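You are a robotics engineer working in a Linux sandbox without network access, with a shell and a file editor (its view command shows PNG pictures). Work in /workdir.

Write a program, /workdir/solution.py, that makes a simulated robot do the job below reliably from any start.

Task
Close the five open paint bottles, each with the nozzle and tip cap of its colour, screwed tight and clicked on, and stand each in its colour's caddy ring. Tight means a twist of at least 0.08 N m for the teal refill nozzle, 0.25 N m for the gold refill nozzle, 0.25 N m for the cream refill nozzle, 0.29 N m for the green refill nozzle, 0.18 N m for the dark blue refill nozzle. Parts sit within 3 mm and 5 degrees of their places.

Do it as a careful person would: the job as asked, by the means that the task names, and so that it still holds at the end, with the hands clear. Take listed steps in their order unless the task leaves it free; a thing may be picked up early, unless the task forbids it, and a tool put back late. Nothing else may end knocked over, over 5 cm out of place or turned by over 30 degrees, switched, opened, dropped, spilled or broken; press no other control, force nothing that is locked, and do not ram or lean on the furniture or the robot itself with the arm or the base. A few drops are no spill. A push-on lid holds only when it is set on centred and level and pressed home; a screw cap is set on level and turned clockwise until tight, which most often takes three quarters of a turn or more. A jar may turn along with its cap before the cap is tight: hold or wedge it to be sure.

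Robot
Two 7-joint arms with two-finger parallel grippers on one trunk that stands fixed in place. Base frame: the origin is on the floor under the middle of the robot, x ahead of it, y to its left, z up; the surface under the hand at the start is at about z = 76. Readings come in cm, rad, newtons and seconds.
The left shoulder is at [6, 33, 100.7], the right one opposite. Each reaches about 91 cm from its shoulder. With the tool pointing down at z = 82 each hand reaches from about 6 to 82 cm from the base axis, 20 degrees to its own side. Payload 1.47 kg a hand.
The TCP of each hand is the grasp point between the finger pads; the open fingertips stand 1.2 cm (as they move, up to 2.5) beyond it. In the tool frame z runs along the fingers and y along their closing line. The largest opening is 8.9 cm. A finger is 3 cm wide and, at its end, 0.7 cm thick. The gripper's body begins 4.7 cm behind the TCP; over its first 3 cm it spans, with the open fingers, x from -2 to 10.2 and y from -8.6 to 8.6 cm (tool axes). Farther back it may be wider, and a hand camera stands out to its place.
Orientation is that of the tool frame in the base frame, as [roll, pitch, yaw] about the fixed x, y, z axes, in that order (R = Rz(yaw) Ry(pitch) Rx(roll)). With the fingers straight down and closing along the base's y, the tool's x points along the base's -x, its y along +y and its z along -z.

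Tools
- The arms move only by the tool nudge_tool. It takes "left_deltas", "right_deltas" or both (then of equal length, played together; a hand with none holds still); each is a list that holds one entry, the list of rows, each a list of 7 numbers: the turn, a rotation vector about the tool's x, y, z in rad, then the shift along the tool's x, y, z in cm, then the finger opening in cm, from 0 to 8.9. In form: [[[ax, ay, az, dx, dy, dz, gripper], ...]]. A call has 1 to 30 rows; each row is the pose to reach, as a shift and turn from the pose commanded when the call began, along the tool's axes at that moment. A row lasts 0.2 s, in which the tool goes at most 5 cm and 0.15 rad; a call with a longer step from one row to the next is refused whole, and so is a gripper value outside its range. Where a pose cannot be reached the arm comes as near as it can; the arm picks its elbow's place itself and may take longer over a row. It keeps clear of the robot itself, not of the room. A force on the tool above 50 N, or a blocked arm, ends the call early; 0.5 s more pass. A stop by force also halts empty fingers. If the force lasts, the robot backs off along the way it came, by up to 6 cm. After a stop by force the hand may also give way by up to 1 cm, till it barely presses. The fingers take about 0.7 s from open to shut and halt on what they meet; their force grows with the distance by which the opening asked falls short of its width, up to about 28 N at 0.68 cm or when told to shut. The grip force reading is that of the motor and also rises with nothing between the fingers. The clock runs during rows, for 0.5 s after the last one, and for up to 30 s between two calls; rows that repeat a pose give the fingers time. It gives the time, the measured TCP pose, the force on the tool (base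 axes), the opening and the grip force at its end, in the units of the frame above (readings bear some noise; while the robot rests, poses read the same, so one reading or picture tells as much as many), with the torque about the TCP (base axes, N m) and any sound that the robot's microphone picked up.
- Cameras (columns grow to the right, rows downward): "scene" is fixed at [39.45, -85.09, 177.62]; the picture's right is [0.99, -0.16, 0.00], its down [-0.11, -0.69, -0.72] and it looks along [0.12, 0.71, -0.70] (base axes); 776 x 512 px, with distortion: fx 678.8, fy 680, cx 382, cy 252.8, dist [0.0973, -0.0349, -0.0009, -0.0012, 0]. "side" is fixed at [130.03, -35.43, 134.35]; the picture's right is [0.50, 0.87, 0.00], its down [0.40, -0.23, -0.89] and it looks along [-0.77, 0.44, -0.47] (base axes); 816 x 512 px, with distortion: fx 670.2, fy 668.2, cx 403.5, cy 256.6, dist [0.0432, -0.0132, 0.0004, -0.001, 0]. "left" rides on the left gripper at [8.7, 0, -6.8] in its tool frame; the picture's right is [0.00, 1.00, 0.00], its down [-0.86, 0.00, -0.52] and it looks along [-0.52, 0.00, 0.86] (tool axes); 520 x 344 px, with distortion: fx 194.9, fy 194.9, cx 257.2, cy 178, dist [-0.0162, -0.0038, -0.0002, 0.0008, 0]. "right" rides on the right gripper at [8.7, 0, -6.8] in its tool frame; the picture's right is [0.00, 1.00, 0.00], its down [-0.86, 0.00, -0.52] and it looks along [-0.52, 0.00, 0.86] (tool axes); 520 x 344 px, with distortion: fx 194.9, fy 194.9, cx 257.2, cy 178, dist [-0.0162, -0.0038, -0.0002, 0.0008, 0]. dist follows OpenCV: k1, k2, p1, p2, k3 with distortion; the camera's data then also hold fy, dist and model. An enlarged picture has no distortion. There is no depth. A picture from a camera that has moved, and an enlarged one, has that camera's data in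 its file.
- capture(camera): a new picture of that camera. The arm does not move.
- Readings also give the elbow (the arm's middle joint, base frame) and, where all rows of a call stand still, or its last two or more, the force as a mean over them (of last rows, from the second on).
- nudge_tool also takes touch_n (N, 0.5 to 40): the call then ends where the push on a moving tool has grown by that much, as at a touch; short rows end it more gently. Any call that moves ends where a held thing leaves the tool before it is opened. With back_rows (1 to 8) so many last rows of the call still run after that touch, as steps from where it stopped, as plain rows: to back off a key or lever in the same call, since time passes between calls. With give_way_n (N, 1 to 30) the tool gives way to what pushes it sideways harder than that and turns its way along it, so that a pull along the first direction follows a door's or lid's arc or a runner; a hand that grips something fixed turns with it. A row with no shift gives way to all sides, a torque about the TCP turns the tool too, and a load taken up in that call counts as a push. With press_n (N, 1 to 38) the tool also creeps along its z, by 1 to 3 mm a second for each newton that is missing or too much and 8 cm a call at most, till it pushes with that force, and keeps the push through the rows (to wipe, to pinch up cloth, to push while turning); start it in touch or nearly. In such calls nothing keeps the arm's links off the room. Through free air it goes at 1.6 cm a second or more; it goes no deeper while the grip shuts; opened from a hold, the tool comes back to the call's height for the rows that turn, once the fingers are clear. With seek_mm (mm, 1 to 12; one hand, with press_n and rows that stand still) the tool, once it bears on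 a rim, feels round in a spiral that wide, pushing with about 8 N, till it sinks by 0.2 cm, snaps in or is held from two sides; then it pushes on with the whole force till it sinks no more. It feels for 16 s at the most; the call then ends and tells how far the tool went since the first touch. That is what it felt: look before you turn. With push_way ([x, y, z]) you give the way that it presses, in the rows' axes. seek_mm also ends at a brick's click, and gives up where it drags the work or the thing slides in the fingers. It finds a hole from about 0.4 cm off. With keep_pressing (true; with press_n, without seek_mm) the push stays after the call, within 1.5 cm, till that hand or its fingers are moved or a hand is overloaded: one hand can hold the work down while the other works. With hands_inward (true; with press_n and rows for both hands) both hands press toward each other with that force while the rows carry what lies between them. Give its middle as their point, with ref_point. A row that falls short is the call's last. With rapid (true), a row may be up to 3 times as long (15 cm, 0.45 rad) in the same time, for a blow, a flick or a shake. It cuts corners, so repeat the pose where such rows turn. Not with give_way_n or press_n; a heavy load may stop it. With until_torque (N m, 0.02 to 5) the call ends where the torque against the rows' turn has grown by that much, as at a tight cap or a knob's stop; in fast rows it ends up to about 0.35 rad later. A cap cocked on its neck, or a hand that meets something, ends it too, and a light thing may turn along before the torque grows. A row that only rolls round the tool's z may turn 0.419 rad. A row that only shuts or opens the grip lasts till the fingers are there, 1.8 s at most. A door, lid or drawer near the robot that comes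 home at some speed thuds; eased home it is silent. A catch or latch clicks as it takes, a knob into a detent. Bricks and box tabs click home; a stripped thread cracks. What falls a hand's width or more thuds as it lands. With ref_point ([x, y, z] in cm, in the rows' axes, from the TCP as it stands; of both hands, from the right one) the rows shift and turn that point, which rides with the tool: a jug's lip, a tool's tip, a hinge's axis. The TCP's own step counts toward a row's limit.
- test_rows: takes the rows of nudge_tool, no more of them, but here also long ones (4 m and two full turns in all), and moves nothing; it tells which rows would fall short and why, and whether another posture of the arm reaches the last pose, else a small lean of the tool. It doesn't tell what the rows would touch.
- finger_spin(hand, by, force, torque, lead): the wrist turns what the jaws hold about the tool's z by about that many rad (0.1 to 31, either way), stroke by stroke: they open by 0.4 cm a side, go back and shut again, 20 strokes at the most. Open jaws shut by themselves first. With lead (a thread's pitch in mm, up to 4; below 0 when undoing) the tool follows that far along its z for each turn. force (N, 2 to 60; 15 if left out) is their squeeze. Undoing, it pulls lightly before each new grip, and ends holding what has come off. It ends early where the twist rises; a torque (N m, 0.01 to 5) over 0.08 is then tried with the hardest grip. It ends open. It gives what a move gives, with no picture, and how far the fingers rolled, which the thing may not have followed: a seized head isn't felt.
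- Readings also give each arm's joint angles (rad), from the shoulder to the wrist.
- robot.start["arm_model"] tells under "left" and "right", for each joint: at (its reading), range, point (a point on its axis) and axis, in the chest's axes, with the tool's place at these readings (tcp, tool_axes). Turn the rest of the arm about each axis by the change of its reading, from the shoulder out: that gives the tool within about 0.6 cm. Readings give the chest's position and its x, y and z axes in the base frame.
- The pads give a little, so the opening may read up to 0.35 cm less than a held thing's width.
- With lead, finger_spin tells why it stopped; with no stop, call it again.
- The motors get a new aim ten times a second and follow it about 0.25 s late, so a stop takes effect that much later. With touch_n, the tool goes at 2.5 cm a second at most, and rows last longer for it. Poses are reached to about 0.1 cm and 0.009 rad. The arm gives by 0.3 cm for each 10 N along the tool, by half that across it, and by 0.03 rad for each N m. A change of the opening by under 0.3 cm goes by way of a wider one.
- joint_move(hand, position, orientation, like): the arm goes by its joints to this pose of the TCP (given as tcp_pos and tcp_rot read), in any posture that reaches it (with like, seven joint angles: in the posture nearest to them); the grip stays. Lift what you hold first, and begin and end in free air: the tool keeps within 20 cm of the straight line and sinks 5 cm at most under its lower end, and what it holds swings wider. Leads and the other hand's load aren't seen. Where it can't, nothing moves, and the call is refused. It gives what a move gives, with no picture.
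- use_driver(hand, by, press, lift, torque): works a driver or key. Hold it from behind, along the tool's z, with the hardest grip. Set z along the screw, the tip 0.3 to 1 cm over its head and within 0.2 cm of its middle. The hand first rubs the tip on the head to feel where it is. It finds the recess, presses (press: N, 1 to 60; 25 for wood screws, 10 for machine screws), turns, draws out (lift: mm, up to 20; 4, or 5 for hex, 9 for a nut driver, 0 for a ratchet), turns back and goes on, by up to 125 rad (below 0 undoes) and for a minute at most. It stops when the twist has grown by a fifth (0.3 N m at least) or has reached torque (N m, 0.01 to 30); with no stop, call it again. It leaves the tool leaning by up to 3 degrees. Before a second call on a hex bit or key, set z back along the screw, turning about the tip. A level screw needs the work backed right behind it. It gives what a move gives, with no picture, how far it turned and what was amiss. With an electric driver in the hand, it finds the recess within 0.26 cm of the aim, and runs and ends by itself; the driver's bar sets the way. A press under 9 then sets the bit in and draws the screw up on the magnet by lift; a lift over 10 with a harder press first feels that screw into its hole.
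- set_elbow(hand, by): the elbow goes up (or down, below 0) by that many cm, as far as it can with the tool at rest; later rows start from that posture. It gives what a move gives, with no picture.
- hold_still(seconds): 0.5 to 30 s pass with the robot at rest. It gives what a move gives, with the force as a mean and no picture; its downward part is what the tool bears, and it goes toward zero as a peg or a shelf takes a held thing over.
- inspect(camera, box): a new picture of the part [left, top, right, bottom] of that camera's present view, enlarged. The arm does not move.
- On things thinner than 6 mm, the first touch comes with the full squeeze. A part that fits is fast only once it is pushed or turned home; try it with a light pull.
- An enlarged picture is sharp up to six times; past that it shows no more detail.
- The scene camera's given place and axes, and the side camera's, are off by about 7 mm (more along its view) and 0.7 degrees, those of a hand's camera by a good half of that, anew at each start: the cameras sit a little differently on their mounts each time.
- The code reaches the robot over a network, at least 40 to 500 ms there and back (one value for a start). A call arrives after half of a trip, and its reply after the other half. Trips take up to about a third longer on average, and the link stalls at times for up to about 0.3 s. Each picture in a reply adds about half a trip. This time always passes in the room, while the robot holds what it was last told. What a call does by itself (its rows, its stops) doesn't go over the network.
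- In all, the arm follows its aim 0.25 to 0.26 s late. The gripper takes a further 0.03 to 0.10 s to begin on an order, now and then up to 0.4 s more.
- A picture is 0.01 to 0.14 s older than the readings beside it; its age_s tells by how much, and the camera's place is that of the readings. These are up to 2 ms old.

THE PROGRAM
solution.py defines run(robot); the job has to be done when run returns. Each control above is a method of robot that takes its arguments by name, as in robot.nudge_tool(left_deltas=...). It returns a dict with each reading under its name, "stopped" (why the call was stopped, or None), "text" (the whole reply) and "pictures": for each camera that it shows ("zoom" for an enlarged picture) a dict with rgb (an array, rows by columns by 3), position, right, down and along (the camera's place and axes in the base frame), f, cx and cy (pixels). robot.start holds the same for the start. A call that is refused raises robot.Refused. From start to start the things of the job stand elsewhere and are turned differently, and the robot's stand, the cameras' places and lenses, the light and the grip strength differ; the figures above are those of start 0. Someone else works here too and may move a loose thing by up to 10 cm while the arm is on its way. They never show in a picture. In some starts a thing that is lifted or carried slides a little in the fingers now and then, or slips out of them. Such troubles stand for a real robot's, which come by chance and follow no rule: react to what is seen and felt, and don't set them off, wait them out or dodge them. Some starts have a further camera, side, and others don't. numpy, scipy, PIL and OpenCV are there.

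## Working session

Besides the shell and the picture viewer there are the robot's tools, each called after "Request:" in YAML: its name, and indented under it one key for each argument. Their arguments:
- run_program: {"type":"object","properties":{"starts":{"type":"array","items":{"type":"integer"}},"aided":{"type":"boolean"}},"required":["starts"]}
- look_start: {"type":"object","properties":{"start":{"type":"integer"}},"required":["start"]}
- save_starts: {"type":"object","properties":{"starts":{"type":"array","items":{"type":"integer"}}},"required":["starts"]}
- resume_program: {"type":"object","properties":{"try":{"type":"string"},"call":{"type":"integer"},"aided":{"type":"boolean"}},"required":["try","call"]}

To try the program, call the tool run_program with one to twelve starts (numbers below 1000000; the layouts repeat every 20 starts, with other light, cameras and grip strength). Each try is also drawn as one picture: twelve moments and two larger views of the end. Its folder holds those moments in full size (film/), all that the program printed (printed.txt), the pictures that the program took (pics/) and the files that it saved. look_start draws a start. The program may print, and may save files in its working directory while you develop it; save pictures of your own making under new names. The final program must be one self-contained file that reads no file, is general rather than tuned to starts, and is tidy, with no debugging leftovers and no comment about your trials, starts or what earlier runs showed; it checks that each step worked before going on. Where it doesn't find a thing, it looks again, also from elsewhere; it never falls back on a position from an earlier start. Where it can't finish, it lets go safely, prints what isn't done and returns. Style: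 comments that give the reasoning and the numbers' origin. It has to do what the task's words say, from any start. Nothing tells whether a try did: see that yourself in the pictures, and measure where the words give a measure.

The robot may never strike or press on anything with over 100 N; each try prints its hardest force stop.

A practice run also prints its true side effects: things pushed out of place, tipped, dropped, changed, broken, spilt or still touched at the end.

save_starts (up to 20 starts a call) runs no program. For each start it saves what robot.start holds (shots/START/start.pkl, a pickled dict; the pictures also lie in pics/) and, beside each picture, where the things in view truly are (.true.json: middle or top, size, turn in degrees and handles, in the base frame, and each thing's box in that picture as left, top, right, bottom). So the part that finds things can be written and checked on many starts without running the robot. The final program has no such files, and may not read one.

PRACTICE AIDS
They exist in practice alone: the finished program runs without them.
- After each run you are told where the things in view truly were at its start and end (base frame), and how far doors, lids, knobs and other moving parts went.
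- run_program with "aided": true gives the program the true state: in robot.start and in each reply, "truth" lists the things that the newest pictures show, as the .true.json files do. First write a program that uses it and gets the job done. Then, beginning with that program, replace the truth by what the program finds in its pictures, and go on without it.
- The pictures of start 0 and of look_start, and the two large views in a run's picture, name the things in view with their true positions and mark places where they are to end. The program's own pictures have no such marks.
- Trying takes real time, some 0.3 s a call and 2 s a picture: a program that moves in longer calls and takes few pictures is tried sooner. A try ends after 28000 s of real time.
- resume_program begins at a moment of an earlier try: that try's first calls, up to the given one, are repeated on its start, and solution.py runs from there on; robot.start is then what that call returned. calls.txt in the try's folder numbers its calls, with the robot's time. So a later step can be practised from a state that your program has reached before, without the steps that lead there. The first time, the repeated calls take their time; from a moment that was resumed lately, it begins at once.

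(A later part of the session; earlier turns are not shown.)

```bash
cd /workdir; grep -B22 -A1 "TROUBLE the teal bottle" runs/013_start11/log.txt | cut -c1-220 | sed 's/  */ /g'; echo; grep -B14 -A8 "TROUBLE the green nozzle" runs/013_start11/log.txt | cut -c1-250| sed 's/  */ /g'; echo; grep -B12 -A22 "TROUBLE the cap did" runs/013_start9/log.txt | cut -c1-260| sed 's/  */ /g'; grep -B6 -A2 "REFUSED" runs/013_start9/log.txt | cut -c1-200
```

```text
 > watch left (876)
 #306 t621 nudge l 24r [-0.39 -0.53 -1.23 30.88 53.42 14.4 3.66] -> [69.23 2.06 97.62] F [0.3, -0.2, 0.0] T 0.04 g 3.67 q7 1.812 
 > line_up right (884)
 M34 teal bottle moved [-0.06 0.01 0.1 ] turn 0.6 rate 0.39/0.5 0.41/0.3 err [-0.11 0.07 0.07] tilt 0.5/1 age 0
 M34 teal ring moved [-0.12 0.01 -0.07] turn 0.0 rate 0.58/0.9 0.26/0.8 
 #309 t624 nudge r 5r [ 0. -0.01 -0. 0.96 -0.06 1.39 0. ] -> [ 69.03 -14.32 90.05] F [-0.1, 0.1, -0.9] T 0.0 g 4.4 q7 -1.438 
 M35 teal bottle moved [-0.01 0. 0.02] turn 0.1 rate 0.44/0.6 0.34/0.3 0.40/0.5 0.47/0.3 err [-0.07 -0.03 0.04] tilt 0.1/0 age 0
 M35 teal ring moved [ 0.02 -0.02 -0.01] turn 0.0 rate 0.61/0.8 0.27/0.7 0.58/0.9 0.26/0.8 
 #312 t627 nudge r 2r [ 0. -0. -0. 0.05 -0. 0.01 0. ] -> [ 68.94 -14.23 90.08] F [-0.7, 0.3, 0.2] T 0.03 g 4.4 q7 -1.436 
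 #313 t630 nudge r 11r [ 0. 0. 0. 1.27 -0.01 2.21 0. ] {'touch_n': 3} -> [ 69. -14.3 87.49] F [0.5, 0.1, -0.4] T 0.03 g 4.4 q7 -1.393 
 #314 t632 nudge r 22r [ 0. 0. 0. 1.3 -0.01 2.25 0. ] {'touch_n': 3} -> [ 68.99 -14.23 86.55] F [0.5, -0.1, 0.4] T -0.01 g 4.4 q7 -1.377 stopped in row 10 (right hand): the force on the tool changed by as 
 # off commanded [0.02 0.06 1.67]
 > let_go right 6.880000000000001 (902)
 #315 t634 nudge r 1r [0. 0. 0. 0. 0. 0. 6.88] -> [ 68.99 -14.24 86.55] F [0.1, -0.6, -0.1] T 0.02 g 6.87 q7 -1.377 
 > back_out right (903)
 #316 t637 nudge r 7r [ 0. 0. 0. 0. -0. -4.5 6.88] {'touch_n': 8} -> [ 67.38 -12.62 90.4 ] F [-0.1, -0.2, -0.3] T 0.04 g 6.87 q7 -1.396 
 M36 teal bottle moved [-0.38 0.51 0.14] turn 1.7 rate 0.62/1.0 0.30/0.5 err [-0.51 0.39 0.08] tilt 1.7/0 age 0
 > park right (908)
 #319 t640 nudge r 5r [ 0. 0. 0. -4.77 0.06 -8.34 6.88] -> [ 67.29 -12.56 100.05] F [-0.8, -0.5, -0.1] T 0.0 g 6.87 q7 -1.539 
 #320 t643 joint r -> [ 23.94 -43.95 111.97] F [0.0, -0.3, 0.0] T 0.03 g 6.87 q7 -0.171 
 > park left (913)
 #321 t648 nudge l 24r [ 0.38 0.53 1.23 26.08 -45.26 -35.62 3.66] -> [ 23.95 43.81 112.06] F [0.4, 0.2, 0.2] T -0.01 g 3.67 q7 -0.164 
 TROUBLE the teal bottle does not sit right
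> recover (917)

 #406 t779 nudge r 17r [ -0.39 0.72 0.94 33.12 -12.11 27.22 4.26] -> [ 59.24 -42.2 84.7 ] F [-1.4, -0.6, -0.8] T 0.02 g 4.27 q7 2.274 
 M37 green nozzle moved [-0.04 0.12 -0. ] turn 0.0 rate 0.51/1.0 err [-0.09 -0.03 0.01] tilt 0.0/0 age 0
 #408 t780 nudge r 2r [ 0. 0. 0. -0.06 -0.08 0.85 4.26] -> [ 59.46 -42.71 84.18] F [1.4, -0.3, -0.2] T -0.01 g 4.27 q7 2.278 
 #409 t784 nudge r 13r [-0. -0. 0. -0. 0. 7.01 4.26] {'touch_n': 4} -> [ 60.84 -47.46 79.2 ] F [0.6, 0.2, -0.5] T 0.0 g 4.27 q7 2.306 
 #410 t786 nudge r 1r [0. 0. 0. 0. 0. 0. 0.] -> [ 60.83 -47.46 79.2 ] F [-1.2, 0.5, -0.1] T 0.01 g 2.47 q7 2.307 
 grasp right cost 2.9 lean 45 dip 45 h 3.1
 #411 t788 nudge r 5r [ 0. 0. 0. 0.85 0. -0.85 0. ] -> [ 60.78 -47.55 80.44] F [0.3, -0.1, 0.1] T -0.03 g 2.47 q7 2.285 
 > back_out right (1104)
 #412 t789 nudge r 3r [ 0. 0. 0. -0. 0. -1.5 0. ] {'touch_n': 8} -> [ 60.5 -46.43 81.5 ] F [-0.1, -0.7, 0.0] T -0.01 g 2.47 q7 2.281 
 M38 green nozzle moved [-0.03 0.03 -0.07] turn 0.1 rate 0.55/0.9 err [-0.15 0.03 -0.04] tilt 0.1/0 age 0
 grasp right cost 2.9 lean 45 dip 45 h 3.1
 > carry right green nozzle 2.7 4.26 (1107)
 #414 t791 nudge r 4r [ 0. 0. -0. 4.67 0.02 -4.71 0. ] -> [ 60.52 -46.33 88.21] F [0.6, -1.0, 0.3] T 0.01 g 2.47 q7 2.145 
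 #415 t796 nudge r 25r [ 1.39 0. -1.39 -40.21 -12.84 -49.06 0. ] -> [56.02 10.05 93.38] F [0.0, 0.3, -1.1] T -0.02 g 0.0 q7 1.459 stopped in row 21 (right hand): the held thing left the tool; the commanded pose is now th heard: thud
 TROUBLE the green nozzle slipped in the fingers

 #164 t288 nudge r 2r [-0. 0.03 -0. -0.04 -0.01 -0.01 0. ] -> [61.49 4.92 95.82] F [-0.4, -0.3, 0.5] T 0.02 g 1.22 q7 -1.536 
 #165 t292 nudge r 22r [ 0. 0. 0. -2.1 -0.03 1.54 0. ] {'touch_n': 3} -> [61.54 4.89 93.85] F [0.8, -0.3, 1.6] T -0.02 g 1.22 q7 -1.571 stopped in row 19 (right hand): the force on the tool changed by as much as was asked; the 
 # off commanded [ 0.06 -0.1 0.68]
 > press right (520)
 #166 t295 nudge r 16r [ 0. 0. 0. -0.97 -0.01 0.71 0. ] {'touch_n': 9} -> [61.52 5.07 93.84] F [-0.3, -0.4, 2.4] T -0.02 g 1.22 q7 -1.569 stopped in row 11 (right hand): the force on the tool changed by as much as was asked; the 
 # off commanded [-0.02 0.18 1.19]
 #167 t298 nudge r 16r [ 0. 0. 0. -0.97 -0.01 0.71 0. ] {'touch_n': 9} -> [61.55 4.97 93.84] F [-0.4, 0.2, 2.7] T -0.01 g 1.22 q7 -1.574 stopped in row 11 (right hand): the force on the tool changed by as much as was asked; the 
 # off commanded [ 0.03 -0.1 1.2 ]
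 #168 t301 nudge r 16r [ 0. 0. 0. -0.97 -0.01 0.7 0. ] {'touch_n': 9} -> [61.57 4.89 93.83] F [-0.1, 0.6, 3.2] T 0.02 g 1.22 q7 -1.578 stopped in row 12 (right hand): the force on the tool changed by as much as was asked; the 
 # off commanded [ 0.02 -0.08 1.19]
 #169 t304 nudge r 16r [ 0. 0. 0. -0.97 -0.02 0.71 0. ] {'touch_n': 9} -> [61.56 4.81 93.84] F [0.3, 1.3, 3.1] T -0.02 g 1.22 q7 -1.58 stopped in row 11 (right hand): the force on the tool changed by as much as was asked; the 
 # off commanded [-0.01 -0.08 1.21]
 TROUBLE the cap did not click on
> recover (533)
 > back_out left (533)
 #170 t306 nudge l 3r [ 0. 0. 0. -0.01 0. -1.5 3.66] {'touch_n': 8} -> [ 64.99 18.8 102.61] F [1.1, -0.5, -0.1] T -0.01 g 3.68 q7 1.203 
 > park left (534)
 #171 t310 nudge l 19r [ 0.44 0.79 0.94 1.82 -46.35 -16.64 3.66] -> [ 24.01 44.35 111.93] F [0.0, 0.1, 0.2] T 0.0 g 3.68 q7 -0.082 
 > rescue right (540)
 > back_out right (540)
 #172 t313 nudge r 7r [ 0. 0. 0. 0. 0. -4.5 0. ] {'touch_n': 8} -> [60.42 1.3 96.46] F [-0.2, 0.1, -0.8] T -0.01 g 1.22 q7 -1.6 
 > set_down right dark blue cap 3.02 (544)
 > carry right dark blue cap 2.5 3.02 (544)
 #173 t316 nudge r 9r [ -0.21 -0.01 0.15 -19.86 5.86 -3.51 0. ] -> [ 62.61 -14.41 82.69] F [0.3, 0.3, 1.0] T 0.03 g 1.22 q7 -1.997 
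 M13 dark blue cap moved [-0.01 0.02 0.06] turn 1.2 rate 0.70/0.8 err [ 0.11 -0.34 -0.08] tilt 0.9/23 age 0
 #175 t318 nudge r 6r [ 0. -0.02 -0. -1.39 -0.03 0.97 0. ] {'touch_n': 4} -> [ 62.54 -14.53 80.89] F [-0.4, 0.1, -0.3] T 0.02 g 1.22 q7 -2.004 
 #176 t320 nudge r 17r [ 0. 0. 0. -1.58 -0.02 1.23 0. ] {'touch_n': 2.5} -> [ 62.47 -14.4 80.15] F [-0.6, 0.3, 0.0] T 0.01 g 1.22 q7 -2.016 stopped in row 8 (right hand): the force on the tool changed by as much as was asked; the 
 # off commanded [-0.06 -0.02 1.27]
 > let_go right 3.02 (554)
 #177 t321 nudge r 1r [0. 0. 0. 0. 0. 0. 3.02] -> [ 62.46 -14.4 80.14] F [-0.1, -0.7, -0.7] T 0.03 g 3.05 q7 -2.016 
 > back_out right (555)
 #178 t324 nudge r 7r [ 0. 0. 0. -0. 0. -4.5 3.02] {'touch_n': 8} -> [ 60.72 -17.53 82.96] F [-0.2, 0.4, 0.5] T 0.02 g 3.05 q7 -1.991 
 M14 dark blue cap moved [0.38 0.6 0. ] turn 0.0 rate 0.62/1.0 err [ 0.22 -0.07 0. ] tilt 0.0/0 age 0
 > back_out right (558)
 #180 t326 nudge r 3r [ 0. 0. 0. 0. -0. -1.5 3.02] {'touch_n': 8} -> [ 60.1 -18.5 83.84] F [-0.1, 0.5, -0.5] T 0.01 g 3.05 q7 -1.984 
  > park left (779)
   #295 t505 nudge l 19r [  0.55   0.75   1.18   9.22 -37.81 -27.01   3.66]  -> [ 23.84  44.24 111.81] F [0.3, -0.6, 0.3] T 0.0 g 3.68 q7 -0.157  
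 > fit_on dark blue bottle (783)
  > take dark blue bottle (785)
   > clasp dark blue bottle (785)
    #296 t509 nudge r 1r [0.   0.   0.   0.   0.   0.   6.88]  -> [ 24.02 -43.95 112.08] F [0.5, 0.1, -0.6] T -0.01 g 6.82 q7 -0.175  
    REFUSED joint_move joint_move was refused: it found no way there; nothing moved
    TROUBLE joint_move was refused: it found no way there; nothing moved
```

```bash
cd /workdir; wc -l src/*; ls runs | tail -20; ls dev
```

```text
    14 src/00_head.py
   136 src/10_kin.py
   237 src/20_things.py
   217 src/30_vision.py
   177 src/40_find.py
   168 src/45_world.py
   116 src/50_body.py
   135 src/55_eyes.py
   335 src/60_plan.py
   392 src/70_job.py
  1927 total
008_start116
008_start117
009_start121
009_start123
009_start126
009_start130
009_start132
009_start134
009_start136
009_start137
010_start0
010_start10
010_start11
011_start0
011_start11
011_start9
012_start0
013_start0
013_start11
013_start9
build.py
common.py
data.py
dbg.py
e2.py
e3.py
e4.py
env.py
exp_base.py
kin0.py
lg.sh
mock.py
mt.py
ortho.py
s1.py
sub.py
t_find.py
t_hyp.py
t_loc.py
t_noise.py
t_rate.py
tile.py
worlds
x_noise.py
```

```bash
cd /workdir; cat src/00_head.py src/10_kin.py src/20_things.py
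```

```text
import cv2
import numpy as np
from scipy import ndimage
from scipy.spatial.distance import cdist
from scipy.spatial.transform import Rotation

UP = np.array([0., 0., 1.])
HANDS = ('left', 'right')
CAMERA_AT = np.array([8.7, 0, -6.8])
CAMERA_AXES = np.array([[0, 1, 0], [-.8558, 0, -.5173], [-.5173, 0, .8558]]).T
NO_BALLS = np.zeros((0, 4))
COLOURS = ('teal', 'gold', 'cream', 'green', 'dark blue')
TABLE = 76.
WIDE_OPEN = 8.9
# ---------------------------------------------------------------- geometry

def unit(v):
    v = np.asarray(v, float)
    return v / np.maximum(np.linalg.norm(v, axis=-1, keepdims=True), 1e-9)


def norm(v):
    return np.linalg.norm(v, axis=-1)


def apply(R, v):
    return (R @ np.asarray(v, float)[..., None])[..., 0]


def inverse(R):
    return np.swapaxes(R, -1, -2)


def rotation(w):
    """Rotation matrices of rotation vectors, in any batch shape."""
    w = np.array(w, float)
    return Rotation.from_rotvec(w.reshape(-1, 3)).as_matrix().reshape(w.shape + (3,))


def rotvec(R):
    q = Rotation.from_matrix(np.array(R).reshape(-1, 3, 3))
    return q.as_rotvec().reshape(np.shape(R)[:-1])


def heading(yaw):
    return np.stack([np.cos(yaw), np.sin(yaw), 0 * yaw], -1)


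def swing(a, b):
    """The shortest rotation that takes direction a to direction b."""
    c = np.cross(a, b)
    return rotation(unit(c) * np.arctan2(norm(c), np.sum(a * b, -1))[..., None])


def tool_axes(yaw, lean, roll=0.):
    """Tool leaning from straight down toward `yaw`; with no roll its camera is on that side."""
    yaw, lean, roll = (np.asarray(a, float)[..., None] for a in np.broadcast_arrays(yaw, lean, roll))
    return (rotation(UP * yaw) @ rotation([0, -1, 0] * lean) @ np.diag([1., -1, -1])
            @ rotation(UP * roll))


def frame(axis, side):
    """Axes whose z is `axis` and whose y is nearest to `side`."""
    x = unit(np.cross(side, axis))
    return np.stack([x, np.cross(axis, x), axis], -1)


def between(p0, R0, p1, R1, s, axis=UP, long=False):
    """Poses at the fractions s of a straight move; s becomes the last batch axis. `axis`, in the tool
    frame, swings the shortest way while the tool rolls about it, the long way round if asked."""
    s = np.asarray(s)[:, None]
    tilt = swing(apply(R0, axis), apply(R1, axis))
    roll = rotvec(inverse(tilt @ R0) @ R1) @ axis
    roll = (roll - 2 * np.pi * np.sign(roll) * long)[..., None, None]
    return (p0[..., None, :] + s * (p1 - p0)[..., None, :],
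            rotation(s * rotvec(tilt)[..., None, :]) @ R0[..., None, :, :] @ rotation(s * roll * axis))


class Arm:
    """Kinematics of one arm, from the model that the robot gives; works on batches."""

    def __init__(self, start, hand):
        model = start['arm_model'][hand]
        chest, origin = np.array(start['chest axes']).T, np.array(start['chest position'])
        self.side = 1 if hand == 'left' else -1
        self.at, self.range = np.array(model['at']), np.array(model['range'])
        self.points = np.array(model['point']) @ chest.T + origin
        self.axes = unit(np.array(model['axis']) @ chest.T)
        self.tcp = chest @ model['tcp'] + origin
        self.tool = Rotation.from_matrix(chest @ np.array(model['tool_axes']).T).as_matrix()
        self.skew = np.cross(np.eye(3), self.axes[:, None, :])
        self.shoulder = self.points[0]

    def forward(self, q):
        """TCP, tool axes, and each joint's point and axis."""
        q = np.asarray(q, float)
        R, t = np.broadcast_to(np.eye(3), q.shape[:-1] + (3, 3)), np.zeros(q.shape[:-1] + (3,))
        points, axes = [], []
        for i, K in enumerate(self.skew):
            points.append(R @ self.points[i] + t)
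            axes.append(R @ self.axes[i])
            a = (q[..., i] - self.at[i])[..., None, None]
            R = R @ (np.eye(3) + np.sin(a) * K + (1 - np.cos(a)) * (K @ K))
            t = points[-1] - R @ self.points[i]
        return R @ self.tcp + t, R @ self.tool, np.stack(points, -2), np.stack(axes, -2)

    def _step(self, q, p, R, drift=0.):
        """One least-motion step toward a pose (30 cm count as one radian), and the error before it."""
        tcp, now, points, axes = self.forward(q)
        turn = .5 * np.cross(inverse(now), inverse(R)).sum(-2)
        J = inverse(np.concatenate([np.cross(axes, tcp[..., None, :] - points) / 30, axes], -1))
        error = np.concatenate([(p - tcp) / 30, turn], -1)
        drift = drift + 0 * q
        wanted = (error - apply(J, drift))[..., None]
        dq = drift + (inverse(J) @ np.linalg.solve(J @ inverse(J) + 1e-3 * np.eye(6), wanted))[..., 0]
        dq *= np.minimum(1, .5 / (np.abs(dq).max(-1, keepdims=True) + 1e-9))
        flipped = np.sum(now * R, (-1, -2)) < 0
        return np.clip(q + dq, self.range[:, 0] + .04, self.range[:, 1] - .04), norm(error) + flipped

    def strain(self, q):
        """How awkward a posture is: joints near their ends, the elbow low, inward or stretched."""
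        elbow = self.forward(q)[2][..., 3, :] - self.shoulder
        spare = np.minimum(q - self.range[:, 0], self.range[:, 1] - q)
        return (20 * (np.maximum(.4 - spare, 0) ** 2).sum(-1) + np.maximum(14 - elbow[..., 2], 0) / 8
                + np.maximum(-self.side * elbow[..., 1] - 6, 0) / 15 + 2 * np.maximum(.8 - q[..., 3], 0))

    def postures(self, p, R):
        """Several postures for each pose (last batch axis), and their strain: inf where out of reach."""
        p, R = p[..., None, :], R[..., None, :, :]
        seeds = np.array([[0, .1, 0, 1.7, 0, 1.3, 0], [-.7, .4, .8, 1.8, -.5, 1.2, 0],
                          [-.7, .5, .8, 2.1, -1.7, 1., 0], [.5, .4, -.6, 2.1, 1.7, 1., 0],
                          [0, .3, 0, 1.9, 0, -.3, 0]]) + 0 * p[..., :1]
        out = p - self.shoulder
        seeds[..., 0] -= self.side * np.arctan2(out[..., 1], out[..., 0])
        rest = inverse(self.forward(seeds)[1]) @ R
        seeds[..., 6] = -self.side * np.arctan2(rest[..., 1, 0] - rest[..., 0, 1], rest[..., 0, 0] + rest[..., 1, 1])
        q = seeds = np.clip(seeds, self.range[:, 0] + .4, self.range[:, 1] - .4)
        for i in range(20):
            q, error = self._step(q, p, R, .15 * (seeds - q) * (i < 13))
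        return q, np.where(error < .004, self.strain(q), np.inf)

    def follow(self, q, P, R):
        """The postures along rows of poses, tracked with least joint motion as the arm does it."""
        path, ok = [], True
        for k in range(P.shape[-2]):
            for _ in range(4):
                q, error = self._step(q, P[..., k, :], R[..., k, :, :])
            path.append(q)
            ok = ok & (error < .006)
        return np.stack(path, -2), ok
# ---------------------------------------------------------------- things and the robot's body

class Shape:
    """A solid of revolution, given by its outline (radius, height) from the bottom centre on.

    The first `black` segments are black, the others have the thing's colour. `marks` are heights
    on the axis where that colour is seen from above; `lying` is the axis's tilt when it lies.
    """
    CELL, RIM = .02, 1.

    def __init__(self, outline, marks, lying=90, black=0):
        self.outline = V = np.array(outline, float)
        self.radius, self.height = V.max(0)
        self.marks, self.lying, self.black = np.array(marks), np.radians(lying), black
        along = np.diff(V, axis=0)
        self.normals = N = unit(along[:, ::-1] * [1, -1])
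        circles, sides = [], []
        for j in range(1, len(N)):
            if N[j - 1, 0] * N[j, 1] > N[j - 1, 1] * N[j, 0]:
                count = int(2 * np.pi * V[j, 0] / (.1 + .14 * V[j, 0]))
                circles += [(j, 2 * np.pi * (k + .5) / count) for k in range(count)]
            if N[j, 0] > .1:
                count = int(np.ceil(norm(along[j]) / (.1 + .14 * V[j, 0])))
                sides += [(j, (k + .5) / count, sign) for k in range(count) for sign in (-1, 1)]
        self.circles, self.sides = np.array(circles).T, np.array(sides).T
        filled = np.zeros((int((self.height + 2 * self.RIM) / self.CELL),
                           int((self.radius + self.RIM) / self.CELL)), np.uint8)
        cv2.fillPoly(filled, [np.int32(np.round((V + [0, self.RIM]) / self.CELL))], 1)
        self.field = self.CELL * (ndimage.distance_transform_edt(1 - filled)
                                  - ndimage.distance_transform_edt(filled))

    def distance(self, r, h):
        """Signed distance from the surface."""
        rows, columns = self.field.shape
        i, j = (h + self.RIM) / self.CELL, r / self.CELL
        ci, cj = np.clip(i, 0, rows - 1), np.minimum(j, columns - 1)
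        return self.field[np.int32(ci + .5), np.int32(cj + .5)] + self.CELL * np.hypot(i - ci, j - cj)

    def contour(self, eye):
        """Edges seen from `eye`, which lies in the x-z plane: points, outward directions, blackness."""
        V, N = self.outline, self.normals
        j, angle = self.circles[0].astype(int), self.circles[1]
        out = heading(angle)
        X = out * V[j, :1] + UP * V[j, 1:]
        below, above = (out * N[k, :1] + UP * N[k, 1:] for k in (j - 1, j))
        seen_below, seen_above = (np.sum(n * (eye - X), 1) > 0 for n in (below, above))
        border = seen_below & seen_above & (j == self.black)
        across = unit(np.cross(np.cross(UP, out), X - eye))
        outward = np.where(border[:, None], out, below + above)
        across *= np.sign(np.sum(across * outward, 1))[:, None]
        keep = border | (seen_below != seen_above)
        black = np.where(seen_above, j, j - 1) < self.black

        k, part, sign = self.sides[0].astype(int), self.sides[1], self.sides[2]
        r, h = (V[k] + part[:, None] * (V[k + 1] - V[k])).T
        cos = (r - N[k, 1] / N[k, 0] * (eye[2] - h)) / max(eye[0], 1e-6)
        out, grazed = heading(sign * np.arccos(np.clip(cos, -1, 1))), np.abs(cos) < 1
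        return (np.r_[X[keep], (out * r[:, None] + UP * h[:, None])[grazed]],
                np.r_[across[keep], (out * N[k, :1] + UP * N[k, 1:])[grazed]],
                np.r_[black[keep], (k < self.black)[grazed]])


# Outlines in cm, measured on enlarged side views of the parts.
SHAPES = {
    'bottle': Shape([(0, 0), (2., 0), (2.14, .15), (2.14, 9.3), (2., 10.05), (1.73, 10.58), (1.34, 10.96),
                     (.94, 11.05), (.94, 12.15), (.79, 12.15), (.79, 11), (0, 11)], marks=[1.5, 3, 4.5, 6, 7.5]),
    'nozzle': Shape([(0, 0), (1.28, 0), (1.28, 1.13), (1.24, 1.43), (1.07, 1.53), (.59, 1.55), (.59, 2.57),
                     (.345, 2.6), (.175, 4.2), (0, 4.2)], marks=[1.9, 2.2, 2.5], lying=111, black=4),
    'cap': Shape([(0, 0), (.61, 0), (.61, 2.), (.47, 2.2), (0, 2.2)], marks=[.7, 1.1, 1.5]),
    'ring': Shape([(2.36, 0), (2.74, 0), (2.74, 3.12), (2.38, 3.12), (2.36, 0)], marks=[]),
}


class Thing:
    """A part with whatever sits on it. Its pose is in the base frame, or in the tool frame while held."""

    def __init__(self, kind, colour, foot, axis=UP):
        self.kind, self.colour, self.shape = kind, colour, SHAPES[kind]
        self.foot, self.axis = np.array(foot, float), unit(axis)
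        self.parts = {kind: 0.}
        self.hand = None

    def __str__(self):
        return f'{self.colour} {self.kind}'

    def at(self, h):
        return self.foot + np.multiply.outer(h, self.axis)

    @property
    def height(self):
        return max(h + SHAPES[kind].height for kind, h in self.parts.items())

    @property
    def middle(self):
        return self.at(self.shape.height / 2)

    @property
    def tilt(self):
        return np.degrees(np.arccos(np.clip(self.axis[2], -1, 1)))

    def copy(self, foot=None, axis=None):
        twin = Thing(self.kind, self.colour, self.foot if foot is None else foot,
                     self.axis if axis is None else axis)
        twin.parts, twin.hand = dict(self.parts), self.hand
        return twin

    def bounds(self):
        return self.at(self.height / 2), float(np.hypot(self.height / 2, self.shape.radius))

    def distance(self, X):
        X = X - self.foot
        h = X @ self.axis
        r = np.sqrt(np.maximum(np.sum(X * X, -1) - h * h, 0))
        return np.min([SHAPES[kind].distance(r, h - base) for kind, base in self.parts.items()], 0)

    def balls(self):
        """Spheres (x, y, z, radius) that fill the thing."""
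        rows = [(*self.at(base + h), r) for kind, base in self.parts.items() for h, r in BALLS[kind]]
        return np.array(rows)

    def contour(self, eye):
        """The edges that `eye` sees of the thing itself: points, outward directions, blackness."""
        toward = eye - self.foot
        out = unit(toward - (toward @ self.axis) * self.axis + 1e-6 * np.cross(self.axis, [.6, .8, 0]))
        frame = np.array([out, np.cross(self.axis, out), self.axis])
        pieces = []
        for kind, base in self.parts.items():
            X, across, black = SHAPES[kind].contour(frame @ toward - base * UP)
            pieces.append((X @ frame + self.at(base), across @ frame, black))
        X, across, black = (np.concatenate(a) for a in zip(*pieces))
        steps = np.geomspace(.1, self.height, 22)[:, None, None]
        seen = self.distance(X + .03 * across + steps * unit(eye - X)).min(0) > -.025
        return X[seen], across[seen], black[seen]


class Balls:
    """An obstacle made of spheres (x, y, z, radius)."""

    def __init__(self, balls):
        self.centres, self.radii = balls[:, :3], balls[:, 3]

    def bounds(self):
        centre = (self.centres.min(0) + self.centres.max(0)) / 2
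        return centre, float(np.max(norm(self.centres - centre) + self.radii))

    def distance(self, X):
        return np.concatenate([(cdist(part, self.centres) - self.radii).min(1) for part in np.array_split(X, len(X) // 2000 + 1)])


class Box:
    """A box. Where it only has to hide things, it counts as smaller by `doubt` all round."""

    def __init__(self, middle, axes, size, doubt):
        self.middle, self.axes, self.half, self.doubt = middle, axes, np.array(size) / 2, doubt
        self.top = middle[2] + self.half[2]

    def distance(self, X):
        d = np.abs((X - self.middle) @ self.axes) - self.half
        return norm(np.maximum(d, 0)) + np.minimum(d.max(-1), 0)

    def inset(self, X):
        """How far inside the box's outline, seen from above, points are."""
        return (self.half[:2] - np.abs((X[..., :2] - self.middle[:2]) @ self.axes[:2, :2])).min(-1)

    def hides(self, eye, X):
        start, rays = (eye - self.middle) @ self.axes, (X - eye) @ self.axes + 1e-9
        half = self.half - self.doubt
        one, two = (-half - start) / rays, (half - start) / rays
        return np.maximum(np.minimum(one, two).max(-1), 0) < np.minimum(np.maximum(one, two).min(-1), 1)


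def upright_box(middle, yaw, length, width, bottom, top):
    return Box(np.r_[middle[:2], (bottom + top) / 2], rotation(UP * yaw), (length, width, top - bottom), .25)


BALLS = {'bottle': [(2.2, 2.2), (4.4, 2.2), (6.6, 2.2), (8.8, 2.2), (11.3, .95)],
         'nozzle': [(.9, 1.2), (2.1, .6), (3.2, .3), (4., .2)],
         'cap': [(.6, .63), (1.6, .63)],
         'ring': [(1., 2.6)]}


def fingertip(gap):
    """How far the tips stand beyond the TCP: the fingers swing on links 5 cm long."""
    return -2.5 + np.sqrt(25 - (gap / 2 - 1) ** 2)


def gripper_balls(gap):
    """Spheres that cover the gripper, in the tool frame; the first PAD_BALLS are the two pads."""
    tip, y = fingertip(gap), gap / 2
    pads = [(x, y + .35, tip - z, .36) for x in (-1.25, -.42, .42, 1.25) for z in (.35, 1.1, 1.9, 2.8, 3.7)]
    pads += [(x, y + w, tip - .05, .05) for x in (-1.55, 1.55) for w in (.05, .65)]
    pivot = np.array([0, y + 1, tip - 4.6])
    knuckle = np.array([0, np.interp(gap, [0, 2.5, 5.5, 8.9], [4.6, 5.8, 7., 8.]),
                        np.interp(gap, [0, 2.5, 5.5, 8.9], [-4.4, -4.9, -5.8, -7.2])])
    links = [(x, y + .8, tip - z, .58) for x in (-.3, .3) for z in (1.35, 2.3, 3.3)]
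    links += [(x, *(pivot + s * ([0, 1.3, -5.5] - pivot))[1:], .65) for x in (-.8, .8) for s in (0, .35, .7)]
    links += [(*(pivot + s * (knuckle - pivot)), .85) for s in (.33, .66, 1)]
    links += [(*(knuckle + s * ([0, 4, -8.5] - knuckle)), .9) for s in (.33, .66)]
    links += [(.5, 2.7, -7.1, 2.6), (.5, 2.5, -10.2, 3), (0, 1.2, -13.3, 3.7),
              (-4.1, .5, -9.4, 1.7), (-4.1, .5, -11, 1.7)]
    body = [(.5, 0, -7.1, 2.6), (0, 0, -16, 4), (0, 0, -19, 4.2), (5, 0, -11.4, 1.4), (7, 0, -10, 1.3), (9.3, 0, -8.1, 1.9)]
    pads, links, mirror = np.array(pads), np.array(links), [1, -1, 1, 1]
    return np.r_[pads, pads * mirror, links, links * mirror, body]


PAD_BALLS = 48


def pad_boxes(p, R, gap):
    return [Box(p + R @ [0, side * (gap / 2 + .35), fingertip(gap) - 2], R, (3.2, .7, 4), 0) for side in (-1, 1)]


def carried(balls, p, R):
    """Spheres given in a tool frame, at a batch of tool poses."""
    centres = p[..., None, :] + balls[..., :3] @ inverse(R)
    return np.concatenate([centres, balls[..., 3:] + 0 * centres[..., :1]], -1)


def arm_balls(arm, q):
    """Spheres that cover the arm's links; the joint housings bulge along the joints' axes."""
    _, _, P, A = arm.forward(q)
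    shoulder, upper, elbow, wrist, flange = (P[..., i, :] for i in (0, 2, 3, 4, 6))
    forearm = wrist + A[..., 4, :] * np.sum((elbow - wrist) * A[..., 4, :], -1, keepdims=True)
    balls = [(wrist + s * A[..., 5, :], 5) for s in (-4, 4)] + [(flange, 5), (flange + (wrist - flange) / 2, 5)]
    balls += [(wrist + s * (forearm - wrist), 5.5) for s in (.2, .4, .6, .8)]
    balls += [(elbow + s * A[..., 3, :], 6) for s in (-4, 4)]
    balls += [(shoulder + s * (upper - shoulder), 6.5) for s in (.8, .45, 0)]
    return np.stack([np.concatenate([c, r + 0 * c[..., :1]], -1) for c, r in balls], -2)


def hidden(eye, X, balls):
    """Whether a sphere lies between the eye and each point."""
    rays, centres = X - eye[..., None, :], balls[..., :3] - eye[..., None, :]
    length = norm(rays)[..., None]
    along = (rays / length) @ inverse(centres)
    room = (balls[..., 3] ** 2 - np.sum(centres ** 2, -1))[..., None, :]
    return ((along ** 2 + room > 0) & (along > 0) & (along < length) & (room < 0)).any(-1)
```

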